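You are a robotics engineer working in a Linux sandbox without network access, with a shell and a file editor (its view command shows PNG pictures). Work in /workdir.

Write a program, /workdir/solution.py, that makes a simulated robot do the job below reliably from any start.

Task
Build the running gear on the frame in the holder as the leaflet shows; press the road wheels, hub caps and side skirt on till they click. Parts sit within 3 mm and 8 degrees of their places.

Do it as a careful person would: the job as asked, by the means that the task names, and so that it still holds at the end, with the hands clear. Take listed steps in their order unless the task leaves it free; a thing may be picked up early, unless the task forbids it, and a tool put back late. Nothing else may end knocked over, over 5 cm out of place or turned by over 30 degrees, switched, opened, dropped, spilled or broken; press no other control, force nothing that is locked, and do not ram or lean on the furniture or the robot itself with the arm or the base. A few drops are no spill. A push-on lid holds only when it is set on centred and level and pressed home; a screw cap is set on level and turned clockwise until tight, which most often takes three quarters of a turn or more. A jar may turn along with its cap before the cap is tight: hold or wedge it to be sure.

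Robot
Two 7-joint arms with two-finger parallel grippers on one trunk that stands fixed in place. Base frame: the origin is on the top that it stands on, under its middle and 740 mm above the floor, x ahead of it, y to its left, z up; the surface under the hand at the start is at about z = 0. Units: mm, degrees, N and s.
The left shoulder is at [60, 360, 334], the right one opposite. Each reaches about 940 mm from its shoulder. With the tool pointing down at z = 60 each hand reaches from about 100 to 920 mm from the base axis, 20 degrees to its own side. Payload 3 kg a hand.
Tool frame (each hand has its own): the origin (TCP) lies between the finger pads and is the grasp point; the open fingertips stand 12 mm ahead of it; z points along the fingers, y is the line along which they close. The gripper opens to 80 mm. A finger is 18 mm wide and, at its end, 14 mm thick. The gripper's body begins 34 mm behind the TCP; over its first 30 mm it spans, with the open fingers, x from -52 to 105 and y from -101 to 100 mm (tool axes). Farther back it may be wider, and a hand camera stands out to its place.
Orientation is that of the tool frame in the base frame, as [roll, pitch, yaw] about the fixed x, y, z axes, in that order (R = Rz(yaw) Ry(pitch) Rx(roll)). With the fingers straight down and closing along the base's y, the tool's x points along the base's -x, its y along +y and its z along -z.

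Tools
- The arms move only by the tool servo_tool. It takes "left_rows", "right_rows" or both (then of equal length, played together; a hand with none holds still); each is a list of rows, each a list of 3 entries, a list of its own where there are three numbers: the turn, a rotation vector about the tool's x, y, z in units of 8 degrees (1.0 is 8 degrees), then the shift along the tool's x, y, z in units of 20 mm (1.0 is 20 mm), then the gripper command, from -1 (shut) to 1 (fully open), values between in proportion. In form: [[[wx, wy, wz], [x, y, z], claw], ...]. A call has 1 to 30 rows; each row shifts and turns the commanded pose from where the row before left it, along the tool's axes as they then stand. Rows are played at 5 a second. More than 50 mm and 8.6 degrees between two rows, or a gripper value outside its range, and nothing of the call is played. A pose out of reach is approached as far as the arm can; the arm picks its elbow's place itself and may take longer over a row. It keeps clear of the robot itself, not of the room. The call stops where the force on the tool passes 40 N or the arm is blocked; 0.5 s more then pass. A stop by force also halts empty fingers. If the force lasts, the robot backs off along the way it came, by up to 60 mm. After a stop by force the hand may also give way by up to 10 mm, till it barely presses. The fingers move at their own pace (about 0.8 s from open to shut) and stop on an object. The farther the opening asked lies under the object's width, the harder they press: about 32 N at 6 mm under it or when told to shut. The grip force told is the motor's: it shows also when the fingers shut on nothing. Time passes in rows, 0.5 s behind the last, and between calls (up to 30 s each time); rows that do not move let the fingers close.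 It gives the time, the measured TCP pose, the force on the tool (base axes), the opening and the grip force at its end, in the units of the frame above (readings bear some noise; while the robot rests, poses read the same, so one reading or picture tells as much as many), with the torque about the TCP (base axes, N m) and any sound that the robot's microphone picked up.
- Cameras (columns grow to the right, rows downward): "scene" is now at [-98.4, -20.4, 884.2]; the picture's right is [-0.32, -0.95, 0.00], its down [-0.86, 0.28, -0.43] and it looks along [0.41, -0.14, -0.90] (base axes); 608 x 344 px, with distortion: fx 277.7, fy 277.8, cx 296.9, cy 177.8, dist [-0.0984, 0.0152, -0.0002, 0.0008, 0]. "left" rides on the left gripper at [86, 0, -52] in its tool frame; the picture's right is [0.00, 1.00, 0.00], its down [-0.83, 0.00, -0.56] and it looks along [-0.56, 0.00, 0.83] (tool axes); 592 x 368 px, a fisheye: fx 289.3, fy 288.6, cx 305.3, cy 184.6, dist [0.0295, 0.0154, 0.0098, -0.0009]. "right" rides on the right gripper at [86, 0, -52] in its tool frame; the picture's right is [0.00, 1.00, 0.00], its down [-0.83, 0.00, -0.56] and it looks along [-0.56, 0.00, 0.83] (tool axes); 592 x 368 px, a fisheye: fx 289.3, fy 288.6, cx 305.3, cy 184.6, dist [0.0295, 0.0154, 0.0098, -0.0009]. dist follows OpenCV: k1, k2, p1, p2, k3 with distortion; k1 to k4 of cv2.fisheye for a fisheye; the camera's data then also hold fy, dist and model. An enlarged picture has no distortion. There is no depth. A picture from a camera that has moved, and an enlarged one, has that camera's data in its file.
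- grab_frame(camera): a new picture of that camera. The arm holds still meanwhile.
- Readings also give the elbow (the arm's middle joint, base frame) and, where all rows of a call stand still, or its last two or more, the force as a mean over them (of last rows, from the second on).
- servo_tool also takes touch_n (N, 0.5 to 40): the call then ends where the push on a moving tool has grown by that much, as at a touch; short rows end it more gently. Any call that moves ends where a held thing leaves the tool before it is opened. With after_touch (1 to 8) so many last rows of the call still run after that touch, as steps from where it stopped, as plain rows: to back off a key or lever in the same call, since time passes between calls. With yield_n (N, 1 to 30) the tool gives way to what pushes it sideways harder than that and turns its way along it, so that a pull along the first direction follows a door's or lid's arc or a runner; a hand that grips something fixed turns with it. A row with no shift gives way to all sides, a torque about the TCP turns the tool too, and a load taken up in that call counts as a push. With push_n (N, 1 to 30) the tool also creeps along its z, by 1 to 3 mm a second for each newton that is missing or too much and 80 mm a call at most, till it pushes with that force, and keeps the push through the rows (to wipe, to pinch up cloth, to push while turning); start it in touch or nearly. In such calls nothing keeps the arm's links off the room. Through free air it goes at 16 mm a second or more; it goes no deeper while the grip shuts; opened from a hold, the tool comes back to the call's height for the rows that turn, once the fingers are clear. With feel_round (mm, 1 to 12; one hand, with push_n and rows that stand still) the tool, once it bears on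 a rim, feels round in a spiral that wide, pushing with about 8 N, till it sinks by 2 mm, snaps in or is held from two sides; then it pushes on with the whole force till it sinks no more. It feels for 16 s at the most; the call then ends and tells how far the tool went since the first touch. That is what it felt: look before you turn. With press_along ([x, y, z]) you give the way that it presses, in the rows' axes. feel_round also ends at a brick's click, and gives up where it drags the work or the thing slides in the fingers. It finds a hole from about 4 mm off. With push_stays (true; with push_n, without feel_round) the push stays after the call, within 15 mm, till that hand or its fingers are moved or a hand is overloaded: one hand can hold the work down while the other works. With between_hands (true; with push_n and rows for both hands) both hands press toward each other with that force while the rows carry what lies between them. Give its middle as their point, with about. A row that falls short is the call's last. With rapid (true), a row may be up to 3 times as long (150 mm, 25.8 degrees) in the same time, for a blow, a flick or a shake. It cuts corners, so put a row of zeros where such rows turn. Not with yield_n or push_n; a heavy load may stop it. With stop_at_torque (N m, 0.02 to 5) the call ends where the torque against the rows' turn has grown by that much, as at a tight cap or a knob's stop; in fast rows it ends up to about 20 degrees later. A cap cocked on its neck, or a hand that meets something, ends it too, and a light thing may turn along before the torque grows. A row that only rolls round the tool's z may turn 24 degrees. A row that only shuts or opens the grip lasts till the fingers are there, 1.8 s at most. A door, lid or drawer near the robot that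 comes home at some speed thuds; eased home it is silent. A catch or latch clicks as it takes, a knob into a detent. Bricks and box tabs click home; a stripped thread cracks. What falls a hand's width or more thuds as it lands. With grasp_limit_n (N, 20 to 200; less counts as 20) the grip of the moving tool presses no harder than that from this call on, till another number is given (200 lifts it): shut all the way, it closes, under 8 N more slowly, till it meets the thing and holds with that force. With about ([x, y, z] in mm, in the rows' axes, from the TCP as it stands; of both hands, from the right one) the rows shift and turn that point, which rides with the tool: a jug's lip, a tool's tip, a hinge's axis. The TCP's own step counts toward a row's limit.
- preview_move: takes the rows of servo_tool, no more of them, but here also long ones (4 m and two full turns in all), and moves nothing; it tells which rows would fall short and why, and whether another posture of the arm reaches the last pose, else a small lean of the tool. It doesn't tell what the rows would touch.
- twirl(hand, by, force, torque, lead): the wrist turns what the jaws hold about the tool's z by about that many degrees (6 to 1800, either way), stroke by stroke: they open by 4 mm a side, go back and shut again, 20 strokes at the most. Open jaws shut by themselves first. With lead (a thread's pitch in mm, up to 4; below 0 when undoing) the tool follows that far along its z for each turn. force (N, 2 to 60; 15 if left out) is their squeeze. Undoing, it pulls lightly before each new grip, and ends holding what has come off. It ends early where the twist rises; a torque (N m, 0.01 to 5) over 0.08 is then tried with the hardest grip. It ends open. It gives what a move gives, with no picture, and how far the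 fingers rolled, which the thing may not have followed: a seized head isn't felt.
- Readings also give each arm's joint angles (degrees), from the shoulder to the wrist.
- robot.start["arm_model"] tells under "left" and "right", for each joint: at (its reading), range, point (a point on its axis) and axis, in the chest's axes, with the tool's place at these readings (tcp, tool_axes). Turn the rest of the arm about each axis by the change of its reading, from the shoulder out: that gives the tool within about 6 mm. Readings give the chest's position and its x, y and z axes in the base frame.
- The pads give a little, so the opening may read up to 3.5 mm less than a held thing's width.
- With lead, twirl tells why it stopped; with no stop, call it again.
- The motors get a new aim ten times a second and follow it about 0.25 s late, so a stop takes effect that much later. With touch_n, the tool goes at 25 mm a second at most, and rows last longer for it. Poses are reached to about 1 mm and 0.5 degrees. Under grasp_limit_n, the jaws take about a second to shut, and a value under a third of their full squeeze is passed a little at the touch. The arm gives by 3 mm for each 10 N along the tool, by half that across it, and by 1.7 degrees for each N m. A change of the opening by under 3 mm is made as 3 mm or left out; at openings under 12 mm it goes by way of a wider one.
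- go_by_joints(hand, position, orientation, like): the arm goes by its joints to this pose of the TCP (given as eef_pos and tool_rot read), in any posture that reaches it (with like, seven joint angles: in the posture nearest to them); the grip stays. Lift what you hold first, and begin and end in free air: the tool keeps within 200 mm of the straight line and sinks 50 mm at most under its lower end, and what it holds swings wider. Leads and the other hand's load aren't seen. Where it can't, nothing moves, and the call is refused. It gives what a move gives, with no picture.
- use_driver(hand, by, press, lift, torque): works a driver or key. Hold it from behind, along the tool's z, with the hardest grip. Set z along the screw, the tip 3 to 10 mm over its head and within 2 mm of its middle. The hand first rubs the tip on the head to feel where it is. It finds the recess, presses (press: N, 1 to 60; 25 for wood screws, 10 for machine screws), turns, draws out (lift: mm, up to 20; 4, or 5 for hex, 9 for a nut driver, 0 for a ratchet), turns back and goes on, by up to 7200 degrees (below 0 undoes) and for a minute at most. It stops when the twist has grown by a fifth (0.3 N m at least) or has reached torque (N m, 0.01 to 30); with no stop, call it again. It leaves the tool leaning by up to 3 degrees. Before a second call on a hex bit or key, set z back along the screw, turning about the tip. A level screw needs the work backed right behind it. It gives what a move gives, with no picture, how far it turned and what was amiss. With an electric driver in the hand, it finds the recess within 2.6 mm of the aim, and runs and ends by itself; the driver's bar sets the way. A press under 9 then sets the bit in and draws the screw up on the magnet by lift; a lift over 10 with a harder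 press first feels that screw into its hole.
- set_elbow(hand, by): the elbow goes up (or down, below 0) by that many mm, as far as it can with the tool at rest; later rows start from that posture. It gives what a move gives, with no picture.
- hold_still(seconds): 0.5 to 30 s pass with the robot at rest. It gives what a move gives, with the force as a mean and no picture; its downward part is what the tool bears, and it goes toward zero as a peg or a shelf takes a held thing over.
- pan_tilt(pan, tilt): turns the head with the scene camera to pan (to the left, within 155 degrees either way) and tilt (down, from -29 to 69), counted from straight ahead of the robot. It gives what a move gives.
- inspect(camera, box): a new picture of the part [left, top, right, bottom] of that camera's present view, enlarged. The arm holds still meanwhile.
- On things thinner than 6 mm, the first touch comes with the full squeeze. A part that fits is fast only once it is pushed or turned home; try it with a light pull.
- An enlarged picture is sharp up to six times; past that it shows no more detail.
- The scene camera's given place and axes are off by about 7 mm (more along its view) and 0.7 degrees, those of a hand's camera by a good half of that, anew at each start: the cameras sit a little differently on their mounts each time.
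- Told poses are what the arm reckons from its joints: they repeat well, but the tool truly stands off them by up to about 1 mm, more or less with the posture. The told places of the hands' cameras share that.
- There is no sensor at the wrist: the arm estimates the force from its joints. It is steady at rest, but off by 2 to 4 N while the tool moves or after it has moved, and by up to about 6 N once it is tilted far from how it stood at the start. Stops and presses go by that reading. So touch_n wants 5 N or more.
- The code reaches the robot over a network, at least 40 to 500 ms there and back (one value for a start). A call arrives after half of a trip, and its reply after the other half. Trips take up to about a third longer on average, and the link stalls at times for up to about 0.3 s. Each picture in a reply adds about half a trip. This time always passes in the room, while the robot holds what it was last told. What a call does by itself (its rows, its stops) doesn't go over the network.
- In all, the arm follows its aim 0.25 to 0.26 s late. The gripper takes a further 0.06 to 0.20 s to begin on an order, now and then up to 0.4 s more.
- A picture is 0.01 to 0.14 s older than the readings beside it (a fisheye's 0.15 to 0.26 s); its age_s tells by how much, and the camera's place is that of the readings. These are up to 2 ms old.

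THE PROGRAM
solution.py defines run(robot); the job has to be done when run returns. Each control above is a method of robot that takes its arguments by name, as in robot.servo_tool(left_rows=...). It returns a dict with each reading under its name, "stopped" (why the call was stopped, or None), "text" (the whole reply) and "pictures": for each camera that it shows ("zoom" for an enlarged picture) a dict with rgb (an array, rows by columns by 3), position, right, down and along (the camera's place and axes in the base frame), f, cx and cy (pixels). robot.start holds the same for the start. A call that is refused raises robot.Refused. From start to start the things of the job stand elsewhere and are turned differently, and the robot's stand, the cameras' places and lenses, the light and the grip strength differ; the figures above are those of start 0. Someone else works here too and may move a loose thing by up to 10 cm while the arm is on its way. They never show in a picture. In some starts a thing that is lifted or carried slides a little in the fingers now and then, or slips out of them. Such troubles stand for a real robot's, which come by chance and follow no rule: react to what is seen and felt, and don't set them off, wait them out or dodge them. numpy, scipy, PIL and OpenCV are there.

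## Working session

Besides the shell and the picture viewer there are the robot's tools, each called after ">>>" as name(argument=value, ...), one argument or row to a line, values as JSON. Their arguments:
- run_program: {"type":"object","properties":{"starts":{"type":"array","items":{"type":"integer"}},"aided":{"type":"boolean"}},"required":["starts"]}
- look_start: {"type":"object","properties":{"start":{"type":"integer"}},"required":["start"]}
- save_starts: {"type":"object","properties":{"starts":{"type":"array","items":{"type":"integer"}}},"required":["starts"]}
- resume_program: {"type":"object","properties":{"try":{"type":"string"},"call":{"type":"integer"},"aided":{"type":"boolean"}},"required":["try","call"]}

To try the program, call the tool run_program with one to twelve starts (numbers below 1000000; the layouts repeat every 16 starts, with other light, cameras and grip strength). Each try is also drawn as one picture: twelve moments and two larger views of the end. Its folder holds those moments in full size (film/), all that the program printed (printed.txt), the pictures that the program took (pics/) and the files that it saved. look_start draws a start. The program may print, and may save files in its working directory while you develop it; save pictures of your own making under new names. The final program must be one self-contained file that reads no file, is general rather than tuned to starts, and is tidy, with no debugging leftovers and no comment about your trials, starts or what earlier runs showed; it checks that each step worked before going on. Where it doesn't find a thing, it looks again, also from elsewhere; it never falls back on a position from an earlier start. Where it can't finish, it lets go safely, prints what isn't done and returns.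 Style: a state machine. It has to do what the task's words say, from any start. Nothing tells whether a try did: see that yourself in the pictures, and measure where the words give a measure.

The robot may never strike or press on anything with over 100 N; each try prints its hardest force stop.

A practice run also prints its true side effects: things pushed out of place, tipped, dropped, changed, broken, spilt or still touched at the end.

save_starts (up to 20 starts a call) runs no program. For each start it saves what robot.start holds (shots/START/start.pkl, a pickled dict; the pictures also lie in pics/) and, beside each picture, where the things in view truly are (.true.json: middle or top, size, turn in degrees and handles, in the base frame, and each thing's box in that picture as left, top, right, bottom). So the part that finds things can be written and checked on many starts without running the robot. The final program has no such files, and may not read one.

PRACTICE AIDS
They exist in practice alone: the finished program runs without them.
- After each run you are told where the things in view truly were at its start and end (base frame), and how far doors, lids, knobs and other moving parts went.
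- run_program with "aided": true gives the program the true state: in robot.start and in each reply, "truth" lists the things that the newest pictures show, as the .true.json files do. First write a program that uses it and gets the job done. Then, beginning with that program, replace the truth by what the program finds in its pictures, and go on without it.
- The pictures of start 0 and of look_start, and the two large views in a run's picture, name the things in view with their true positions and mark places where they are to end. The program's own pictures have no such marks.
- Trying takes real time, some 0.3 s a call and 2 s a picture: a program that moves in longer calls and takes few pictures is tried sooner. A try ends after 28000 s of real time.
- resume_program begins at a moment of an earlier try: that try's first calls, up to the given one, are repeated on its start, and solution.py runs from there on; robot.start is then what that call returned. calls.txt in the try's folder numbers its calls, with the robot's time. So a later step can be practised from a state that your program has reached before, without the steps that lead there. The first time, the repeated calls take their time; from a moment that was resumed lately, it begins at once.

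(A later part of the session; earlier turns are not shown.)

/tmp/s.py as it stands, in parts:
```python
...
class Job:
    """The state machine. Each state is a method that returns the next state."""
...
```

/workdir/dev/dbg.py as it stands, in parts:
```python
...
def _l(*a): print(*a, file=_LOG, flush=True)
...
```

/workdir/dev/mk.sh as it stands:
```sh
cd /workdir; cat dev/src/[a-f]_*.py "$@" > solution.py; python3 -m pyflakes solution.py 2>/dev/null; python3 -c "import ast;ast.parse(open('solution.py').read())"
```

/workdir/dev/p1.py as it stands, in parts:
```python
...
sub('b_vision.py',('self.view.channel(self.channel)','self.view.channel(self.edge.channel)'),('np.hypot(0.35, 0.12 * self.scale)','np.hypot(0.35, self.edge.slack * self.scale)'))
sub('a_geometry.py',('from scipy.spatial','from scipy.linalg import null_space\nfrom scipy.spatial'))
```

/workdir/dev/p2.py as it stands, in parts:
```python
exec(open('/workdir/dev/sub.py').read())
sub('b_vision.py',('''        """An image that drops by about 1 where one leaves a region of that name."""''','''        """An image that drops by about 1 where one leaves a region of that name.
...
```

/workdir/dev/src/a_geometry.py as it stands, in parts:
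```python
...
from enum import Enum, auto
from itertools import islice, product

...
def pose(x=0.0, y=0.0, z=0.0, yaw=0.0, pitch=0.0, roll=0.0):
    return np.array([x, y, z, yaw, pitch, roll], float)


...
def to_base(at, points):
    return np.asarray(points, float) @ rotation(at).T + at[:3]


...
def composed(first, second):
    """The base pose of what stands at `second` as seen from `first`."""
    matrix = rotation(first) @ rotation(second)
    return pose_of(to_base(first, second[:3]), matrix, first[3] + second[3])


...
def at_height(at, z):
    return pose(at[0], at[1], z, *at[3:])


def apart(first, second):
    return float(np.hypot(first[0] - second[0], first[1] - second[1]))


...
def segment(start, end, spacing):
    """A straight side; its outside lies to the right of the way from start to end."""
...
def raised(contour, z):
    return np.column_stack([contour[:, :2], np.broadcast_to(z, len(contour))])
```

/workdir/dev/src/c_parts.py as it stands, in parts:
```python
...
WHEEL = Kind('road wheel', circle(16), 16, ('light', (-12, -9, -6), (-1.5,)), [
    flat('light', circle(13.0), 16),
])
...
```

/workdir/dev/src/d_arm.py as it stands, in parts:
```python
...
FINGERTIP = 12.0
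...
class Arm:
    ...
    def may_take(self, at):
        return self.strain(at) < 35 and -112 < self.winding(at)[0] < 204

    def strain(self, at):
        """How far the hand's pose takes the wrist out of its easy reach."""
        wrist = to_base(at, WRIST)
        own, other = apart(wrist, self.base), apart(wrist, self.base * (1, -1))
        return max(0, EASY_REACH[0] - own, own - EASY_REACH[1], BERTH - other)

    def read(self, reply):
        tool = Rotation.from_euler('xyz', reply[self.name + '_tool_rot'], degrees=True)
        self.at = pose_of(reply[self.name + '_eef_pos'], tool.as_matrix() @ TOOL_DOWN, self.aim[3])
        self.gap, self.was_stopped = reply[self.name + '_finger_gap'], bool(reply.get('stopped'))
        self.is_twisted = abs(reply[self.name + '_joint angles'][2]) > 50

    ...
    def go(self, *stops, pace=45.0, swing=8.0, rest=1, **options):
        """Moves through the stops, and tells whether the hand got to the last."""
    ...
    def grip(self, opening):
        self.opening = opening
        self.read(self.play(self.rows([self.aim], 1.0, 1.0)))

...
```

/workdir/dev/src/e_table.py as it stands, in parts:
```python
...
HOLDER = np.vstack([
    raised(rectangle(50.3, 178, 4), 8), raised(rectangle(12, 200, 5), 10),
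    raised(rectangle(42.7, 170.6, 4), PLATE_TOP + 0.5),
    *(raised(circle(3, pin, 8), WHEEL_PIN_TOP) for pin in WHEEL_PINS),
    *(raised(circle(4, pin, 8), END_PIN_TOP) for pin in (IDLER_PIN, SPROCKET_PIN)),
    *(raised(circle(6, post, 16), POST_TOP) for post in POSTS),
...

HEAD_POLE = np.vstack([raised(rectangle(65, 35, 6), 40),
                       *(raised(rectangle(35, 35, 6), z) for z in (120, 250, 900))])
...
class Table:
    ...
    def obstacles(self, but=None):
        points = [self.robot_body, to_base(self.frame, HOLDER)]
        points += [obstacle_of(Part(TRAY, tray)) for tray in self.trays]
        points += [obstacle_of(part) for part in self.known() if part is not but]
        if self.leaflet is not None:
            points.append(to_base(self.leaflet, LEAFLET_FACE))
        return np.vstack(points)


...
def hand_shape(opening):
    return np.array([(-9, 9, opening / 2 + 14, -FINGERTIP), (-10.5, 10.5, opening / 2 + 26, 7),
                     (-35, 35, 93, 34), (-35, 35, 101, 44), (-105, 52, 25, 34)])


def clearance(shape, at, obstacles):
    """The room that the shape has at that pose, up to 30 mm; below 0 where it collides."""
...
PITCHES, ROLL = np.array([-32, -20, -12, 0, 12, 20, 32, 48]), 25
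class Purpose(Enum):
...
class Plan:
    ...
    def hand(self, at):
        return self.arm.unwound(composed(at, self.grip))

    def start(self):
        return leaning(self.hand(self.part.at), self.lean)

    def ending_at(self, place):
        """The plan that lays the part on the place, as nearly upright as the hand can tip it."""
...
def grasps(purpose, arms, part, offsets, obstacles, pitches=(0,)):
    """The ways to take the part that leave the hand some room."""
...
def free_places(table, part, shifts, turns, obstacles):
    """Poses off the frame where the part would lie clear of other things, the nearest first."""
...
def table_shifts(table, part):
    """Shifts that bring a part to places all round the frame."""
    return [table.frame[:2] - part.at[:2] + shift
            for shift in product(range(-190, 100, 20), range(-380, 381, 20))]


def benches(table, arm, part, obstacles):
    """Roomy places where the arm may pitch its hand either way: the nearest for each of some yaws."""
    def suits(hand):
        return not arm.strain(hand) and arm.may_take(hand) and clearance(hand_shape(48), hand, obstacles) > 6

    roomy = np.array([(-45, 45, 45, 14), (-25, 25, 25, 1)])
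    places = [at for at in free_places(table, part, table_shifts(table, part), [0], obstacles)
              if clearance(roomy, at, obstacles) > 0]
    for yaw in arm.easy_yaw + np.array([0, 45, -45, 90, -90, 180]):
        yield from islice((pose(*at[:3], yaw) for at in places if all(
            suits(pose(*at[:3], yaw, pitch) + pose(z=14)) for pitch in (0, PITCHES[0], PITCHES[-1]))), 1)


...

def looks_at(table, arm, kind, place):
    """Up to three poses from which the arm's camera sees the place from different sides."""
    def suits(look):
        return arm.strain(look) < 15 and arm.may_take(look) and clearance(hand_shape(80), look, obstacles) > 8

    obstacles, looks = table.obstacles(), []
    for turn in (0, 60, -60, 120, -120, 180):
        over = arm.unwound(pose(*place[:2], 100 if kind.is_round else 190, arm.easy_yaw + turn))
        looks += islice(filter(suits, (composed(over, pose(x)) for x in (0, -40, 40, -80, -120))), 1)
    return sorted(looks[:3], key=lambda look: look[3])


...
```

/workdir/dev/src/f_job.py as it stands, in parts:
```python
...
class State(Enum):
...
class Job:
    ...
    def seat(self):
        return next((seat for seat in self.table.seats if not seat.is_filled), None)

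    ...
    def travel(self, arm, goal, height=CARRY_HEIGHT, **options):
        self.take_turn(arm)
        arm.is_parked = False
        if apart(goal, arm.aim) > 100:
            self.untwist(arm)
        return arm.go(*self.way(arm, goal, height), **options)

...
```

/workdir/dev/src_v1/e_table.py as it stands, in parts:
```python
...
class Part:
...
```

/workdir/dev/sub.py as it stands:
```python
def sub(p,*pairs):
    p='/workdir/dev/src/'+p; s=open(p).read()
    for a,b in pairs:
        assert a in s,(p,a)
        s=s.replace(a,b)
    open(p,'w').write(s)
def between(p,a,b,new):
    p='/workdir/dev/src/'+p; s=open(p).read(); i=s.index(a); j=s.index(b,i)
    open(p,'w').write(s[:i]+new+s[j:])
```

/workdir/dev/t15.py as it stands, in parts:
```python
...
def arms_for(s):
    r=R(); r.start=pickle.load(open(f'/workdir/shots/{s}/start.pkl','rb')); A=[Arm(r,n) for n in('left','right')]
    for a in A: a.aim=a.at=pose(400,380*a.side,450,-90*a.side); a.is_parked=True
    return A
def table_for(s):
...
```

View /workdir/pics/a.png

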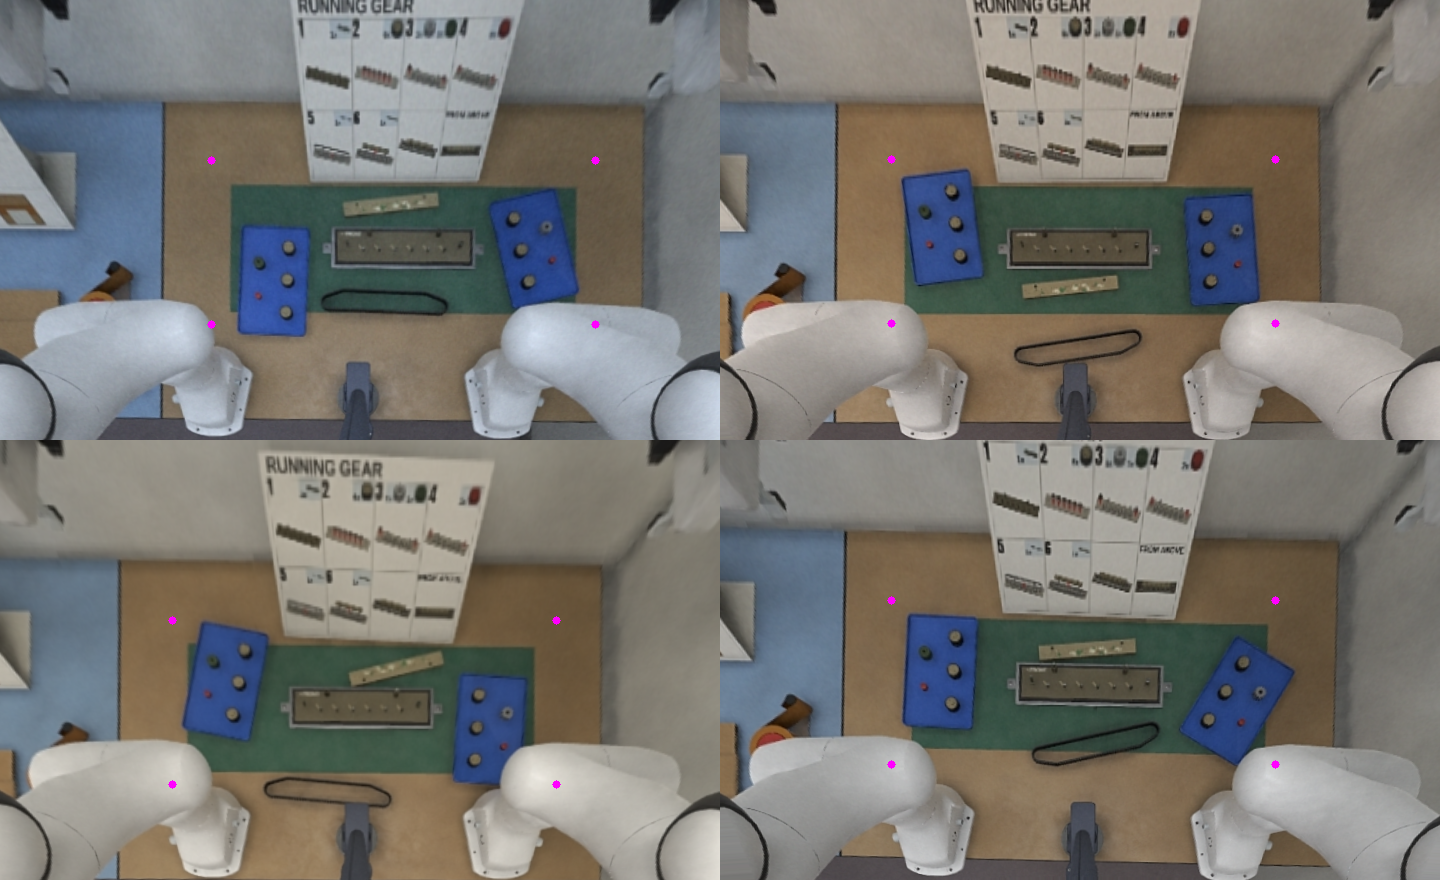

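```bash
cd /workdir/dev; cat > /tmp/p3.py <<'EOF'
exec(open('/workdir/dev/sub.py').read())
between('e_table.py','def benches','def looks_at','''def benches(arm, places, pitch, obstacles):
    """The nearest two of the places, each with a yaw, where the arm may pitch its hand that far."""
    def suits(at):
        hands = [composed(at + pose(z=4), composed(pose(pitch=by), pose(z=FINGERTIP))) for by in (pitch, 0)]
        return all(not arm.strain(hand) and arm.may_take(hand)
                   and clearance(hand_shape(48), hand, obstacles) > 5 for hand in hands)

    choices = product(enumerate(places), (0, 45, -45, 90, -90, 135, -135, 180))
    choices = sorted(choices, key=lambda choice: choice[0][0] + abs(choice[1]))
    return list(islice(filter(suits, (pose(*at[:3], arm.easy_yaw + turn) for (_, at), turn in choices)), 1))


def fetching_plans(table, arms, part, obstacles):
    """Plans that take a small part with a pitched hand, and stand it up within easy reach."""
    roomy = np.array([(-45, 45, 45, 14), (-25, 25, 25, 1)])
    places = [at for at in free_places(table, part, table_shifts(table, part), [0], obstacles)
              if clearance(roomy, at, obstacles) > 0]
    for arm in arms:
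        bench_for = cache(lambda pitch: benches(arm, places, pitch, obstacles))
        for plan in grasps(Purpose.STAGE, [arm], part, [0], obstacles, PITCHES):
            needed = plan.hand(plan.ending_at(pose()).goal)[4]
            for bench in bench_for(min(PITCHES[PITCHES * np.sign(needed) > abs(needed) - 1], key=abs)):
                yield plan.ending_at(bench - pose(yaw=plan.grip[3]))


''')
sub('e_table.py',("for shift in product(range(-190, 100, 20), range(-380, 381, 20))]","for shift in product(range(-250, 280, 25), range(-525, 526, 25))]"),
("HEAD_POLE = ","WALLS = np.vstack([raised(segment(*ends, 15), z) for z in (40, 100, 170, 250, 400)\n                   for ends in (((360, 700), (360, -650)), ((360, -650), (-300, -650)))])\n\nHEAD_POLE = "),
("[self.robot_body, to_base(self.frame, HOLDER)]","[self.robot_body, WALLS + self.frame[:3], to_base(self.frame, HOLDER)]"))
sub('a_geometry.py',("from itertools","from functools import cache\nfrom itertools"))
EOF
python3 /tmp/p3.py; export OMP_NUM_THREADS=1
cat > t38.py <<'EOF'
exec(open('t15.py').read().rsplit("if __name__",1)[0])
import random
def full_table(s):
    tb=table_for(s)
    if len(tb.trays)<2:
        far=[p.at for p in tb.loose if p.kind.is_round and all(apart(p.at,t)>200 for t in tb.trays)]
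        tb.trays.append(pose(*np.mean(far,0)[:2],2))
    return tb
if __name__=='__main__':
 for s in range(int(sys.argv[1]),16,2):
    A=arms_for(s); tb=full_table(s); random.seed(s); out=[]
    p=Part(WHEEL,tb.frame+pose(-11,0,13)); O=tb.obstacles(); t0=time.time()
    roomy = np.array([(-45, 45, 45, 14), (-25, 25, 25, 1)])
    places = [at for at in free_places(tb, p, table_shifts(tb, p), [0], O) if clearance(roomy, at, O) > 0]
    out.append(f'{len(places)} {time.time()-t0:.1f}s')
    for a in A:
        t0=time.time(); out.append(f"{a.name[0]} "+' '.join(f"{pt}:({b[0]-tb.frame[0]:.0f},{b[1]-tb.frame[1]:.0f},{b[3]-a.easy_yaw:.0f})" for pt in (-32,-20,32,48) for b in benches(a,places,pt,O))+f" {time.time()-t0:.0f}s")
    print(s,' | '.join(out),flush=True)
EOF
python3 t38.py 0 > /tmp/o38 & python3 t38.py 1; wait; cat /tmp/o38
```

```text
1 319 0.5s | l -32:(-100,25,0) -20:(-100,0,0) 32:(-100,-25,0) 48:(-175,-175,45) 0s | r -32:(-100,-25,0) -20:(-100,0,0) 32:(-100,25,0) 48:(50,-500,0) 2s
3 345 0.8s | l -32:(-150,-175,0) -20:(-150,-75,0) 32:(-100,-125,0) 48:(-175,-200,45) 1s | r -32:(-175,75,0) -20:(-175,75,0) 32:(-150,-75,-45) 48:(-175,175,-45) 1s
5 321 0.5s | l -32:(-225,-100,0) -20:(-225,-100,0) 32:(75,225,0) 48:(250,450,-45) 3s | r -32:(-100,225,0) -20:(-100,150,0) 32:(-100,125,0) 48:(-100,175,0) 0s
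7 323 0.5s | l -32:(-225,-150,0) -20:(-225,-150,0) 32:(75,-225,0) 48:(125,-325,-90) 2s | r -32:(75,-225,0) -20:(-100,150,0) 32:(-100,125,0) 48:(-100,175,0) 0s
9 316 0.8s | l -32:(150,250,0) -20:(125,225,0) 32:(75,225,0) 48:(200,350,-45) 1s | r -32:(-225,125,0) -20:(-225,100,0) 32:(0,-250,0) 48:(-250,150,-90) 1s
11 298 0.5s | l -32:(-100,25,0) -20:(-100,0,0) 32:(-100,-25,0) 48:(-175,-150,45) 0s | r -32:(-100,-25,0) -20:(-100,0,0) 32:(-100,25,0) 48:(250,-400,45) 1s
13 336 0.4s | l -32:(-225,-225,0) -20:(-100,0,0) 32:(-100,50,0) 48:(125,-250,-90) 1s | r -32:(-100,50,0) -20:(-100,25,0) 32:(-100,25,0) 48:(-100,175,0) 0s
15 327 0.4s | l -32:(-225,-175,0) -20:(-225,-175,0) 32:(-100,50,0) 48:(125,-250,-90) 1s | r -32:(-100,100,0) -20:(-100,75,0) 32:(-100,125,0) 48:(-100,175,0) 0s
0 332 0.4s | l -32:(-225,0,0) -20:(-225,0,0) 32:(75,250,0) 48:(125,275,-90) 1s | r -32:(-225,225,0) -20:(-225,200,0) 32:(75,250,0) 48:(125,275,90) 1s
2 356 0.4s | l -32:(-100,25,0) -20:(-100,0,0) 32:(-100,-25,0) 48:(-100,100,-45) 0s | r -32:(-100,50,0) -20:(-100,0,0) 32:(-100,25,0) 48:(-150,0,-90) 1s
4 320 0.5s | l -32:(-225,-175,0) -20:(-100,50,0) 32:(-100,50,0) 48:(-200,-175,45) 0s | r -32:(-100,100,0) -20:(-100,75,0) 32:(-100,125,0) 48:(0,-525,0) 1s
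6 323 0.4s | l -32:(-100,-125,0) -20:(-100,-125,0) 32:(75,225,0) 48:(-50,525,45) 2s | r -32:(-125,275,0) -20:(-100,150,0) 32:(-100,-125,0) 48:(-175,225,-90) 1s
8 327 0.4s | l -32:(-225,-150,0) -20:(-75,-225,0) 32:(-250,0,45) 48:(125,-275,-90) 1s | r -32:(75,-225,0) -20:(50,-225,0) 32:(75,-300,0) 48:(125,-325,45) 1s
10 308 0.4s | l -32:(-100,-50,0) -20:(-100,0,0) 32:(-100,-25,0) 48:(-200,-125,90) 1s | r -32:(-100,50,0) -20:(-100,0,0) 32:(-100,25,0) 48:(175,-375,45) 1s
12 327 0.5s | l -32:(-200,-125,0) -20:(-200,-100,0) 32:(-200,-25,0) 48:(-200,-175,45) 0s | r -32:(-200,0,0) -20:(-200,0,0) 32:(-200,-75,0) 48:(-250,0,-90) 1s
14 349 0.6s | l -32:(-225,-125,0) -20:(-225,-100,0) 32:(-100,100,0) 48:(150,-200,-90) 0s | r -32:(100,-200,0) -20:(-100,150,0) 32:(-100,125,0) 48:(100,-300,0) 0s
```

```bash
cd /workdir/dev; cat > /tmp/p4.py <<'EOF'
exec(open('/workdir/dev/sub.py').read())
between('e_table.py','def benches','def looks_at','''def bench(arm, places, pitch, obstacles):
    """The first of the places, with a yaw, where the arm may stand its hand upright and at that pitch."""
    def suits(hand):
        return not arm.strain(hand) and arm.may_take(hand) and clearance(hand_shape(48), hand, obstacles) > 5

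    tips = [composed(pose(z=4, pitch=by), pose(z=FINGERTIP)) for by in (pitch, 0)]
    choices = product(range(len(places)), (0, 45, -45, 90, -90, 135, -135, 180))
    for rank, turn in sorted(choices, key=lambda choice: choice[0] + abs(choice[1])):
        at = pose(*places[rank][:3], arm.easy_yaw + turn)
        if all(suits(composed(at, tip)) for tip in tips):
            return at
    return None


def fetching_plans(table, arms, part, obstacles):
    """Plans that take a small part with a pitched hand, and stand it up within easy reach."""
    roomy = np.array([(-45, 45, 45, 14), (-25, 25, 25, 1)])
    places = [at for at in free_places(table, part, table_shifts(table, part), [0], obstacles)
              if clearance(roomy, at, obstacles) > 0]
    bench_for = cache(lambda arm, pitch: bench(arm, places, pitch, obstacles))
    for plan in grasps(Purpose.STAGE, arms, part, [0], obstacles, PITCHES):
        needed = plan.hand(plan.ending_at(pose()).goal)[4]
        at = bench_for(plan.arm, min(PITCHES[PITCHES * np.sign(needed) > abs(needed) - 1], key=abs, default=0))
        if at is not None:
            yield plan.ending_at(at - pose(yaw=plan.grip[3]))


''')
EOF
python3 /tmp/p4.py
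cat > tumble.py <<'EOF'


# ---- development: made-up tumbles
import random as _rd
_carry = Job.carry
_done = set()
def _tumble(self):
    if not _done: _rd.seed(int(abs(self.robot.start['left_eef_pos'][0]) * 10) + SEED)
    arm, kind = self.arm, self.seat.kind
    if self.plan.purpose is not Purpose.SEAT or self.seat.name in _done: return _carry(self)
    _done.add(self.seat.name)
    if _rd.random() > CHANCE(kind): return _carry(self)
    goal = self.plan.hand(self.plan.goal); u = _rd.choice([1, _rd.random(), _rd.random(), _rd.random()])
    at = pose(*(arm.aim[:2] * (1 - u) + goal[:2] * u + [_rd.uniform(-12, 12), _rd.uniform(-12, 12)]), 75 if kind.is_round else 83, goal[3])
    self.travel(arm, at, at[2], rest=0)
    if kind.is_round: arm.go(at + pose(z=8, pitch=_rd.choice([0, 25, 50, 50, 65]) * (u < 1 or 0.5), yaw=_rd.uniform(-30, 30)))
    else: arm.go(at + pose(yaw=_rd.uniform(-8, 8), roll=_rd.choice([0, 0, 12, -12])))
    arm.grip(75)
    arm.go(at_height(at, 120), rest=3); arm.grip(0)
    _l(f"      FAKE tumble {kind.name} from {at}")
    return State.RECOVER
Job.carry = _tumble
EOF
cat > /tmp/cfg.py <<'EOF'

SEED = 1
CHANCE = lambda kind: 0.3 if kind is WHEEL else 0.4 if kind.is_round else 0.5
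EOF
cd /workdir; sh dev/mk.sh dev/dbg.py dev/tumble.py /tmp/cfg.py; cd dev; OMP_NUM_THREADS=1 timeout 500 python3 t15.py | cut -c1-230
```

```text
0 l0 l0!296 r0 r0 r0 r-60!244[F p20 r8 d[86, 34]] r15 r0 l0!298 r-0 NONE rear hub cap | track SEAT l off56 u203 r19.5 o16 L0 | side  DRAG r off0 u-26 r22.7 o46 L0 d[-16, 0, -7] | side  SEAT r off15 u57 r6.6 o6 L-4 13.7
1 l0 l-0 r0 r-0 r0!284 r-0 r0 l-0 r0 r0 | track SEAT r off56 u198 r21.6 o16 L0 | side  DRAG r off0 u-32 r18.0 o46 L0 d[-20, 0, -8] | side  STAGE r off0 u48 r7.2 o16 L-4 d[-231, 5, -25] | side  SEAT r off15 u182 r17.2 o16 L0 3.1
2 l0 l-0 r0 r0 r-0 r0 r0 l-0 r0 r-15 | track SEAT l off56 u18 r11.1 o16 L-4 | side  SEAT r off25 u64 r3.3 o6 L0 1.6
3 l0 l0 l0 r0 r0 l0 r0 l-0 l0 r15[F p-12 r30 d[15, -34]] r0 | track SEAT r off56 u24 r8.5 o16 L0 | side  SEAT l off15 u28 r7.0 o16 L0 4.1
4 l0 r0 r-0 r0 r0 r-0 r0 r0 r0 r45 | track SEAT l off56 u178 r25.6 o16 L0 | side  DRAG l off0 u-29 r15.0 o46 L0 d[-26, 0, 5] | side  SEAT l off15 u55 r6.7 o6 L0 2.1
5 r-0 l0 l0 r-15 l-0 r0 r-0 l0 l-0 l0 | track SEAT l off56 u11 r29.5 o16 L0 | side  DRAG l off0 u-48 r15.0 o46 L0 d[10, 0, -6] | side  SEAT l off15 u50 r6.4 o10 L4 1.7
6 l-0 l-0 l-0 r0 l0 l-30 r-0 l0 l15 NONE rear hub cap | track SEAT l off56 u199 r30.0 o16 L0 | side  DRAG l off0 u-39 r12.5 o46 L0 d[-38, 0, 2] | side  SEAT l off15 u48 r7.1 o6 L0 2.2
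7 l-0 l0 l0 r0 l0 l-15 l0 l0 l0 l-45 | track SEAT l off56 u190 r15.5 o16 L0 | side  DRAG l off0 u-44 r21.0 o46 L0 d[-14, 0, -7] | side  SEAT l off15 u53 r6.2 o6 L4 1.8
8 l-0 r0 r-0 l0 l-30 r30 l-0 l0!280 r-45 l-60 | track SEAT l off56 u32 r23.9 o16 L0 | side  SEAT r off15 u41 r3.3 o16 L-4 1.0
9 r0 r0 l0!297 l-0 l-0 r0 r-0 l-0!297 r0 NONE rear hub cap | track SEAT r off56 u32 r29.5 o16 L0 | side  DRAG r off0 u-44 r15.0 o46 L0 d[-14, 0, 2] | side  STAGE r off24 u48 r7.4 o16 L-4 d[-231, 13, -25] | side  SEAT r off15 u180 
10 r0 l0 l0 l-0 r0 l-45[F p-12 r7 d[31, 55]] l-15 l0 l-0 l0!299 NONE rear hub cap | track SEAT r off56 u183 r29.1 o16 L0 | side  STAGE r off0 u68 r3.1 o16 L-4 d[-227, 26, 11] | side  SEAT l off15 u173 r17.5 o16 L0 9.5
11 l0 l0 r0 r0 r0!284 r0 r0 l0 r0 r0 | track SEAT r off56 u23 r25.5 o16 L0 | side  DRAG r off0 u-37 r15.0 o46 L0 d[-20, 0, 3] | side  SEAT r off15 u56 r4.0 o6 L-4 2.4
12 l-0 l0!297 r0 r0 l0 r0 r0 l0 l0!279[F p-12 r28 d[34, 8]] l-0 l-15 | track SEAT r off56 u26 r10.8 o16 L0 | side  DRAG r off0 u-36 r15.0 o46 L0 d[-30, 0, -5] | side  SEAT r off15 u49 r7.5 o6 L0 10.7
13 r0 l0 l0 l0 l0 l-30 l0 l0 l-0 l-45 | track SEAT l off56 u179 r27.1 o16 L0 | side  DRAG l off0 u-39 r15.0 o46 L0 d[-16, 0, -6] | side  STAGE l off0 u56 r6.7 o6 L0 d[-221, 12, -25] | side  SEAT r off15 u178 r17.5 o16 L0 2.7
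14 r0 l0 r0 l-0 r30 l-30[F p-12 r8 d[32, 50]] l-15 l-0 l-0 r0 l-60 | track SEAT l off48 u-3 r26.5 o16 L0 | side  SEAT r off25 u42 r4.7 o16 L-4 8.0
15 r0 l0 l0!291 l-0 r0 l-30[F p-12 r16 d[35, 26]] l-15 l0 l-0 l-15[F p-20 r19 d[47, 5]] l0 l-60!715 | track SEAT l off56 u-4 r21.3 o16 L0 | side  DRAG l off0 u-35 r15.0 o46 L0 d[-32, 0, 3] | side  SEAT l off15 u51 r5.5 o6 L0 10.0
```

>>> run_program(
  starts=[48,49,50,51,53,57],
)

```text
start 48: the program crashed; ended at 151 s after 81 calls; force stops 0; side effects: none; picture: runs/028_start48/film.png
truly, at the start (base frame, mm): smooth idler middle [336.0, 248.0, 14.0], turned -92.0 degrees; toothed sprocket middle [428.0, -461.0, 14.0], turned -76.0 degrees; moulded track middle [244.0, -63.0, 11.0], turned 88.0 degrees; big road wheel middle [213.0, 180.0, 14.0], turned -92.0 degrees; big road wheel middle [293.0, 177.0, 14.0], turned -92.0 degrees; big road wheel middle [373.0, 175.0, 14.0], turned -92.0 degrees; big road wheel middle [294.0, -419.0, 14.0], turned -76.0 degrees; big road wheel middle [372.0, -400.0, 14.0], turned -76.0 degrees; big road wheel middle [450.0, -381.0, 14.0], turned -76.0 degrees; hub cap middle [350.0, -480.0, 11.0], turned -76.0 degrees; side skirt middle [487.0, -78.0, 6.0], turned -83.0 degrees; leaflet middle [643.0, -85.0, 133.0], turned -89.0 degrees; track side frame middle [380.0, -110.0, 25.0], turned -90.0 degrees; blue kitting tray middle [294.0, 213.0, 7.0], turned -92.0 degrees; blue kitting tray middle [381.0, -435.0, 7.0], turned -76.0 degrees
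truly, at the end (base frame, mm): smooth idler middle [336.0, 248.0, 14.0], turned -92.0 degrees; toothed sprocket middle [428.0, -461.0, 14.0], turned -76.0 degrees; moulded track middle [244.0, -63.0, 11.0], turned 88.0 degrees; big road wheel middle [213.0, 180.0, 14.0], turned -92.0 degrees; big road wheel middle [321.0, 80.0, 17.0], turned -62.0 degrees; big road wheel middle [369.0, -90.0, 23.0], turned -92.0 degrees; big road wheel middle [294.0, -419.0, 14.0], turned -76.0 degrees; big road wheel middle [372.0, -400.0, 14.0], turned -76.0 degrees; big road wheel middle [450.0, -381.0, 14.0], turned -76.0 degrees; hub cap middle [256.0, 251.0, 11.0], turned -92.0 degrees; hub cap middle [350.0, -480.0, 11.0], turned -76.0 degrees; side skirt middle [487.0, -78.0, 6.0], turned -83.0 degrees; blue kitting tray middle [294.0, 213.0, 7.0], turned -92.0 degrees; track side frame middle [380.0, -110.0, 25.0], turned -90.0 degrees; leaflet middle [643.0, -85.0, 133.0], turned -89.0 degrees
Traceback (most recent call last):
  File "solution.py", line 1742, in run
    try: job.run()
         ~~~~~~~^^
  File "solution.py", line 1243, in run
    state = getattr(self, state.name.lower())()
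  File "solution.py", line 1722, in g
    n0 = _N[0]; r = f(self); p = self.plan
                    ~^^^^^^
  File "solution.py", line 1463, in examine
    part = find_fallen(views, kind, place) if len(views) > 1 else None
           ~~~~~~~~~~~^^^^^^^^^^^^^^^^^^^^
  File "solution.py", line 586, in find_fallen
    flips = [pose(pitch=180)] * (kind.is_round or abs(first[0][4]) > 60)
            ~~~~~~~~~~~~~~~~~~^~~~~~~~~~~~~~~~~~~~~~~~~~~~~~~~~~~~~~~~~~
TypeError: can't multiply sequence by non-int of type 'numpy.bool'

start 49: the program crashed; ended at 225 s after 151 calls; force stops 0; side effects: none; picture: runs/028_start49/film.png
truly, at the start (base frame, mm): smooth idler middle [423.0, 333.0, 14.0], turned -87.0 degrees; toothed sprocket middle [463.0, -362.0, 14.0], turned -85.0 degrees; moulded track middle [184.0, 42.0, 9.0], turned 93.0 degrees; big road wheel middle [308.0, 254.0, 14.0], turned -87.0 degrees; big road wheel middle [388.0, 259.0, 14.0], turned -87.0 degrees; big road wheel middle [468.0, 264.0, 14.0], turned -87.0 degrees; big road wheel middle [338.0, -301.0, 14.0], turned -85.0 degrees; big road wheel middle [417.0, -294.0, 14.0], turned -85.0 degrees; big road wheel middle [497.0, -287.0, 14.0], turned -85.0 degrees; hub cap middle [343.0, 328.0, 11.0], turned -87.0 degrees; hub cap middle [384.0, -369.0, 11.0], turned -85.0 degrees; side skirt middle [501.0, 15.0, 6.0], turned 98.0 degrees; leaflet middle [650.0, 10.0, 133.0], turned -91.0 degrees; blue kitting tray middle [385.0, 295.0, 7.0], turned -87.0 degrees; track side frame middle [380.0, -10.0, 25.0], turned -90.0 degrees
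truly, at the end (base frame, mm): smooth idler middle [423.0, 333.0, 14.0], turned -87.0 degrees; moulded track middle [184.0, 42.0, 9.0], turned 93.0 degrees; big road wheel middle [308.0, 254.0, 14.0], turned -87.0 degrees; big road wheel middle [369.0, 10.0, 23.0], turned -86.0 degrees; big road wheel middle [369.0, 50.0, 23.0], turned -86.0 degrees; big road wheel middle [358.0, -144.0, 22.0], turned -57.0 degrees; big road wheel middle [369.0, 90.0, 23.0], turned -69.0 degrees; big road wheel middle [369.0, -30.0, 23.0], turned -73.0 degrees; hub cap middle [343.0, 328.0, 11.0], turned -87.0 degrees; hub cap middle [384.0, -369.0, 11.0], turned -85.0 degrees; side skirt middle [501.0, 15.0, 6.0], turned 98.0 degrees; track side frame middle [380.0, -10.0, 25.0], turned -90.0 degrees; blue kitting tray middle [420.0, -330.0, 7.0], turned -85.0 degrees; leaflet middle [650.0, 10.0, 133.0], turned -91.0 degrees; blue kitting tray middle [385.0, 295.0, 7.0], turned -87.0 degrees
Traceback (most recent call last):
  File "solution.py", line 1742, in run
    try: job.run()
         ~~~~~~~^^
  File "solution.py", line 1243, in run
    state = getattr(self, state.name.lower())()
  File "solution.py", line 1722, in g
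    n0 = _N[0]; r = f(self); p = self.plan
                    ~^^^^^^
  File "solution.py", line 1463, in examine
    part = find_fallen(views, kind, place) if len(views) > 1 else None
           ~~~~~~~~~~~^^^^^^^^^^^^^^^^^^^^
  File "solution.py", line 586, in find_fallen
    flips = [pose(pitch=180)] * (kind.is_round or abs(first[0][4]) > 60)
            ~~~~~~~~~~~~~~~~~~^~~~~~~~~~~~~~~~~~~~~~~~~~~~~~~~~~~~~~~~~~
TypeError: can't multiply sequence by non-int of type 'numpy.bool'

start 50: the program crashed; ended at 285 s after 200 calls; force stops 1, the hardest at 40 N; side effects: none; picture: runs/028_start50/film.png
truly, at the start (base frame, mm): smooth idler middle [398.0, 272.0, 14.0], turned -112.0 degrees; toothed sprocket middle [515.0, -436.0, 14.0], turned -87.0 degrees; moulded track middle [132.0, -104.0, 9.0], turned -97.0 degrees; big road wheel middle [259.0, 250.0, 14.0], turned -112.0 degrees; big road wheel middle [334.0, 221.0, 14.0], turned -112.0 degrees; big road wheel middle [408.0, 191.0, 14.0], turned -112.0 degrees; big road wheel middle [391.0, -370.0, 14.0], turned -87.0 degrees; big road wheel middle [471.0, -366.0, 14.0], turned -87.0 degrees; big road wheel middle [551.0, -362.0, 14.0], turned -87.0 degrees; hub cap middle [323.0, 302.0, 11.0], turned -112.0 degrees; hub cap middle [435.0, -440.0, 11.0], turned -87.0 degrees; side skirt middle [465.0, -63.0, 6.0], turned -82.0 degrees; leaflet middle [648.0, -59.0, 133.0], turned -92.0 degrees; track side frame middle [380.0, -60.0, 25.0], turned -90.0 degrees; blue kitting tray middle [347.0, 254.0, 7.0], turned -112.0 degrees
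truly, at the end (base frame, mm): smooth idler middle [398.0, 272.0, 14.0], turned -112.0 degrees; toothed sprocket middle [442.0, -206.0, 13.0], turned -158.0 degrees; moulded track middle [132.0, -104.0, 9.0], turned -97.0 degrees; big road wheel middle [369.0, -160.0, 23.0], turned -127.0 degrees; big road wheel middle [369.0, -40.0, 23.0], turned -111.0 degrees; big road wheel middle [369.0, 0.0, 23.0], turned -111.0 degrees; big road wheel middle [369.0, 40.0, 23.0], turned -71.0 degrees; big road wheel middle [369.0, -80.0, 23.0], turned -87.0 degrees; big road wheel middle [369.0, -120.0, 23.0], turned -87.0 degrees; hub cap middle [323.0, 302.0, 11.0], turned -112.0 degrees; hub cap middle [435.0, -440.0, 11.0], turned -87.0 degrees; side skirt middle [465.0, -63.0, 6.0], turned -82.0 degrees; track side frame middle [380.0, -60.0, 25.0], turned -90.0 degrees; blue kitting tray middle [473.0, -402.0, 7.0], turned -87.0 degrees; leaflet middle [648.0, -59.0, 133.0], turned -92.0 degrees
Traceback (most recent call last):
  File "solution.py", line 1742, in run
    try: job.run()
         ~~~~~~~^^
  File "solution.py", line 1243, in run
    state = getattr(self, state.name.lower())()
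  File "solution.py", line 1722, in g
    n0 = _N[0]; r = f(self); p = self.plan
                    ~^^^^^^
  File "solution.py", line 1463, in examine
    part = find_fallen(views, kind, place) if len(views) > 1 else None
           ~~~~~~~~~~~^^^^^^^^^^^^^^^^^^^^
  File "solution.py", line 586, in find_fallen
    flips = [pose(pitch=180)] * (kind.is_round or abs(first[0][4]) > 60)
            ~~~~~~~~~~~~~~~~~~^~~~~~~~~~~~~~~~~~~~~~~~~~~~~~~~~~~~~~~~~~
TypeError: can't multiply sequence by non-int of type 'numpy.bool'

start 51: the program crashed; ended at 186 s after 124 calls; force stops 0; side effects: none; picture: runs/028_start51/film.png
truly, at the start (base frame, mm): smooth idler middle [466.0, 369.0, 14.0], turned -82.0 degrees; toothed sprocket middle [420.0, -396.0, 14.0], turned -86.0 degrees; moulded track middle [130.0, -7.0, 9.0], turned -81.0 degrees; big road wheel middle [357.0, 282.0, 14.0], turned -82.0 degrees; big road wheel middle [436.0, 293.0, 14.0], turned -82.0 degrees; big road wheel middle [515.0, 303.0, 14.0], turned -82.0 degrees; big road wheel middle [296.0, -332.0, 14.0], turned -86.0 degrees; big road wheel middle [375.0, -327.0, 14.0], turned -86.0 degrees; big road wheel middle [455.0, -322.0, 14.0], turned -86.0 degrees; hub cap middle [387.0, 359.0, 11.0], turned -82.0 degrees; hub cap middle [340.0, -401.0, 11.0], turned -86.0 degrees; side skirt middle [284.0, 13.0, 6.0], turned -84.0 degrees; leaflet middle [644.0, -17.0, 133.0], turned -89.0 degrees; blue kitting tray middle [431.0, 328.0, 7.0], turned -82.0 degrees; track side frame middle [380.0, -10.0, 25.0], turned -90.0 degrees
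truly, at the end (base frame, mm): smooth idler middle [466.0, 369.0, 14.0], turned -82.0 degrees; toothed sprocket middle [420.0, -396.0, 14.0], turned -86.0 degrees; moulded track middle [130.0, -7.0, 9.0], turned -81.0 degrees; big road wheel middle [369.0, 10.0, 23.0], turned -82.0 degrees; big road wheel middle [369.0, 50.0, 23.0], turned -69.0 degrees; big road wheel middle [369.0, 90.0, 23.0], turned -55.0 degrees; big road wheel middle [296.0, -332.0, 14.0], turned -86.0 degrees; big road wheel middle [365.0, -54.0, 28.0], turned -61.0 degrees; big road wheel middle [455.0, -322.0, 14.0], turned -86.0 degrees; hub cap middle [387.0, 359.0, 11.0], turned -82.0 degrees; hub cap middle [340.0, -401.0, 11.0], turned -86.0 degrees; side skirt middle [284.0, 13.0, 6.0], turned -84.0 degrees; track side frame middle [380.0, -10.0, 25.0], turned -90.0 degrees; leaflet middle [644.0, -17.0, 133.0], turned -89.0 degrees; blue kitting tray middle [378.0, -363.0, 7.0], turned -86.0 degrees; blue kitting tray middle [431.0, 328.0, 7.0], turned -82.0 degrees
Traceback (most recent call last):
  File "solution.py", line 1742, in run
    try: job.run()
         ~~~~~~~^^
  File "solution.py", line 1243, in run
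    state = getattr(self, state.name.lower())()
  File "solution.py", line 1722, in g
    n0 = _N[0]; r = f(self); p = self.plan
                    ~^^^^^^
  File "solution.py", line 1463, in examine
    part = find_fallen(views, kind, place) if len(views) > 1 else None
           ~~~~~~~~~~~^^^^^^^^^^^^^^^^^^^^
  File "solution.py", line 586, in find_fallen
    flips = [pose(pitch=180)] * (kind.is_round or abs(first[0][4]) > 60)
            ~~~~~~~~~~~~~~~~~~^~~~~~~~~~~~~~~~~~~~~~~~~~~~~~~~~~~~~~~~~~
TypeError: can't multiply sequence by non-int of type 'numpy.bool'

start 53: the program crashed; ended at 103 s after 58 calls; force stops 0; side effects: none; picture: runs/028_start53/film.png
truly, at the start (base frame, mm): smooth idler middle [444.0, 389.0, 14.0], turned -92.0 degrees; toothed sprocket middle [364.0, -421.0, 14.0], turned -120.0 degrees; moulded track middle [231.0, -29.0, 11.0], turned -76.0 degrees; big road wheel middle [322.0, 321.0, 14.0], turned -92.0 degrees; big road wheel middle [402.0, 318.0, 14.0], turned -92.0 degrees; big road wheel middle [482.0, 315.0, 14.0], turned -92.0 degrees; big road wheel middle [296.0, -298.0, 14.0], turned -120.0 degrees; big road wheel middle [365.0, -338.0, 14.0], turned -120.0 degrees; big road wheel middle [435.0, -379.0, 14.0], turned -120.0 degrees; hub cap middle [364.0, 392.0, 11.0], turned -92.0 degrees; hub cap middle [295.0, -381.0, 11.0], turned -120.0 degrees; side skirt middle [464.0, -3.0, 6.0], turned -84.0 degrees; leaflet middle [644.0, -6.0, 133.0], turned -91.0 degrees; blue kitting tray middle [403.0, 354.0, 7.0], turned -92.0 degrees; track side frame middle [380.0, -10.0, 25.0], turned -90.0 degrees; red tape gun middle [158.0, 704.0, 29.0], turned 10.0 degrees
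truly, at the end (base frame, mm): smooth idler middle [444.0, 389.0, 14.0], turned -92.0 degrees; toothed sprocket middle [364.0, -421.0, 14.0], turned -120.0 degrees; moulded track middle [231.0, -29.0, 11.0], turned -76.0 degrees; big road wheel middle [322.0, 321.0, 14.0], turned -92.0 degrees; big road wheel middle [443.0, 252.0, 18.0], turned 69.0 degrees; big road wheel middle [482.0, 315.0, 14.0], turned -92.0 degrees; big road wheel middle [296.0, -298.0, 14.0], turned -120.0 degrees; big road wheel middle [365.0, -338.0, 14.0], turned -120.0 degrees; big road wheel middle [435.0, -379.0, 14.0], turned -120.0 degrees; hub cap middle [364.0, 392.0, 11.0], turned -92.0 degrees; hub cap middle [295.0, -381.0, 11.0], turned -120.0 degrees; side skirt middle [464.0, -3.0, 6.0], turned -84.0 degrees; blue kitting tray middle [403.0, 354.0, 7.0], turned -92.0 degrees; track side frame middle [380.0, -10.0, 25.0], turned -90.0 degrees; leaflet middle [644.0, -6.0, 133.0], turned -91.0 degrees; blue kitting tray middle [347.0, -370.0, 7.0], turned -120.0 degrees
Traceback (most recent call last):
  File "solution.py", line 1742, in run
    try: job.run()
         ~~~~~~~^^
  File "solution.py", line 1243, in run
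    state = getattr(self, state.name.lower())()
  File "solution.py", line 1722, in g
    n0 = _N[0]; r = f(self); p = self.plan
                    ~^^^^^^
  File "solution.py", line 1463, in examine
    part = find_fallen(views, kind, place) if len(views) > 1 else None
           ~~~~~~~~~~~^^^^^^^^^^^^^^^^^^^^
  File "solution.py", line 586, in find_fallen
    flips = [pose(pitch=180)] * (kind.is_round or abs(first[0][4]) > 60)
            ~~~~~~~~~~~~~~~~~~^~~~~~~~~~~~~~~~~~~~~~~~~~~~~~~~~~~~~~~~~~
TypeError: can't multiply sequence by non-int of type 'numpy.bool'

start 57: the program crashed; ended at 108 s after 57 calls; force stops 0; side effects: none; picture: runs/028_start57/film.png
truly, at the start (base frame, mm): smooth idler middle [357.0, 362.0, 14.0], turned -69.0 degrees; toothed sprocket middle [408.0, -406.0, 14.0], turned -92.0 degrees; moulded track middle [230.0, -55.0, 11.0], turned -92.0 degrees; big road wheel middle [271.0, 251.0, 14.0], turned -69.0 degrees; big road wheel middle [346.0, 280.0, 14.0], turned -69.0 degrees; big road wheel middle [420.0, 309.0, 14.0], turned -69.0 degrees; big road wheel middle [291.0, -330.0, 14.0], turned -92.0 degrees; big road wheel middle [371.0, -333.0, 14.0], turned -92.0 degrees; big road wheel middle [451.0, -335.0, 14.0], turned -92.0 degrees; hub cap middle [282.0, 332.0, 11.0], turned -69.0 degrees; hub cap middle [328.0, -403.0, 11.0], turned -92.0 degrees; side skirt middle [495.0, 37.0, 6.0], turned 88.0 degrees; leaflet middle [650.0, -41.0, 133.0], turned -90.0 degrees; blue kitting tray middle [332.0, 313.0, 7.0], turned -69.0 degrees; track side frame middle [380.0, -10.0, 25.0], turned -90.0 degrees
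truly, at the end (base frame, mm): smooth idler middle [357.0, 362.0, 14.0], turned -69.0 degrees; toothed sprocket middle [408.0, -406.0, 14.0], turned -92.0 degrees; moulded track middle [230.0, -55.0, 11.0], turned -92.0 degrees; big road wheel middle [271.0, 251.0, 14.0], turned -69.0 degrees; big road wheel middle [346.0, 280.0, 14.0], turned -69.0 degrees; big road wheel middle [420.0, 309.0, 14.0], turned -69.0 degrees; big road wheel middle [291.0, -330.0, 14.0], turned -92.0 degrees; big road wheel middle [400.0, -277.0, 17.0], turned -48.0 degrees; big road wheel middle [451.0, -335.0, 14.0], turned -92.0 degrees; hub cap middle [282.0, 332.0, 11.0], turned -69.0 degrees; hub cap middle [328.0, -403.0, 11.0], turned -92.0 degrees; side skirt middle [495.0, 37.0, 6.0], turned 88.0 degrees; blue kitting tray middle [370.0, -369.0, 7.0], turned -92.0 degrees; track side frame middle [380.0, -10.0, 25.0], turned -90.0 degrees; leaflet middle [650.0, -41.0, 133.0], turned -90.0 degrees
Traceback (most recent call last):
  File "solution.py", line 1742, in run
    try: job.run()
         ~~~~~~~^^
  File "solution.py", line 1243, in run
    state = getattr(self, state.name.lower())()
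  File "solution.py", line 1722, in g
    n0 = _N[0]; r = f(self); p = self.plan
                    ~^^^^^^
  File "solution.py", line 1463, in examine
    part = find_fallen(views, kind, place) if len(views) > 1 else None
           ~~~~~~~~~~~^^^^^^^^^^^^^^^^^^^^
  File "solution.py", line 586, in find_fallen
    flips = [pose(pitch=180)] * (kind.is_round or abs(first[0][4]) > 60)
            ~~~~~~~~~~~~~~~~~~^~~~~~~~~~~~~~~~~~~~~~~~~~~~~~~~~~~~~~~~~~
TypeError: can't multiply sequence by non-int of type 'numpy.bool'
```

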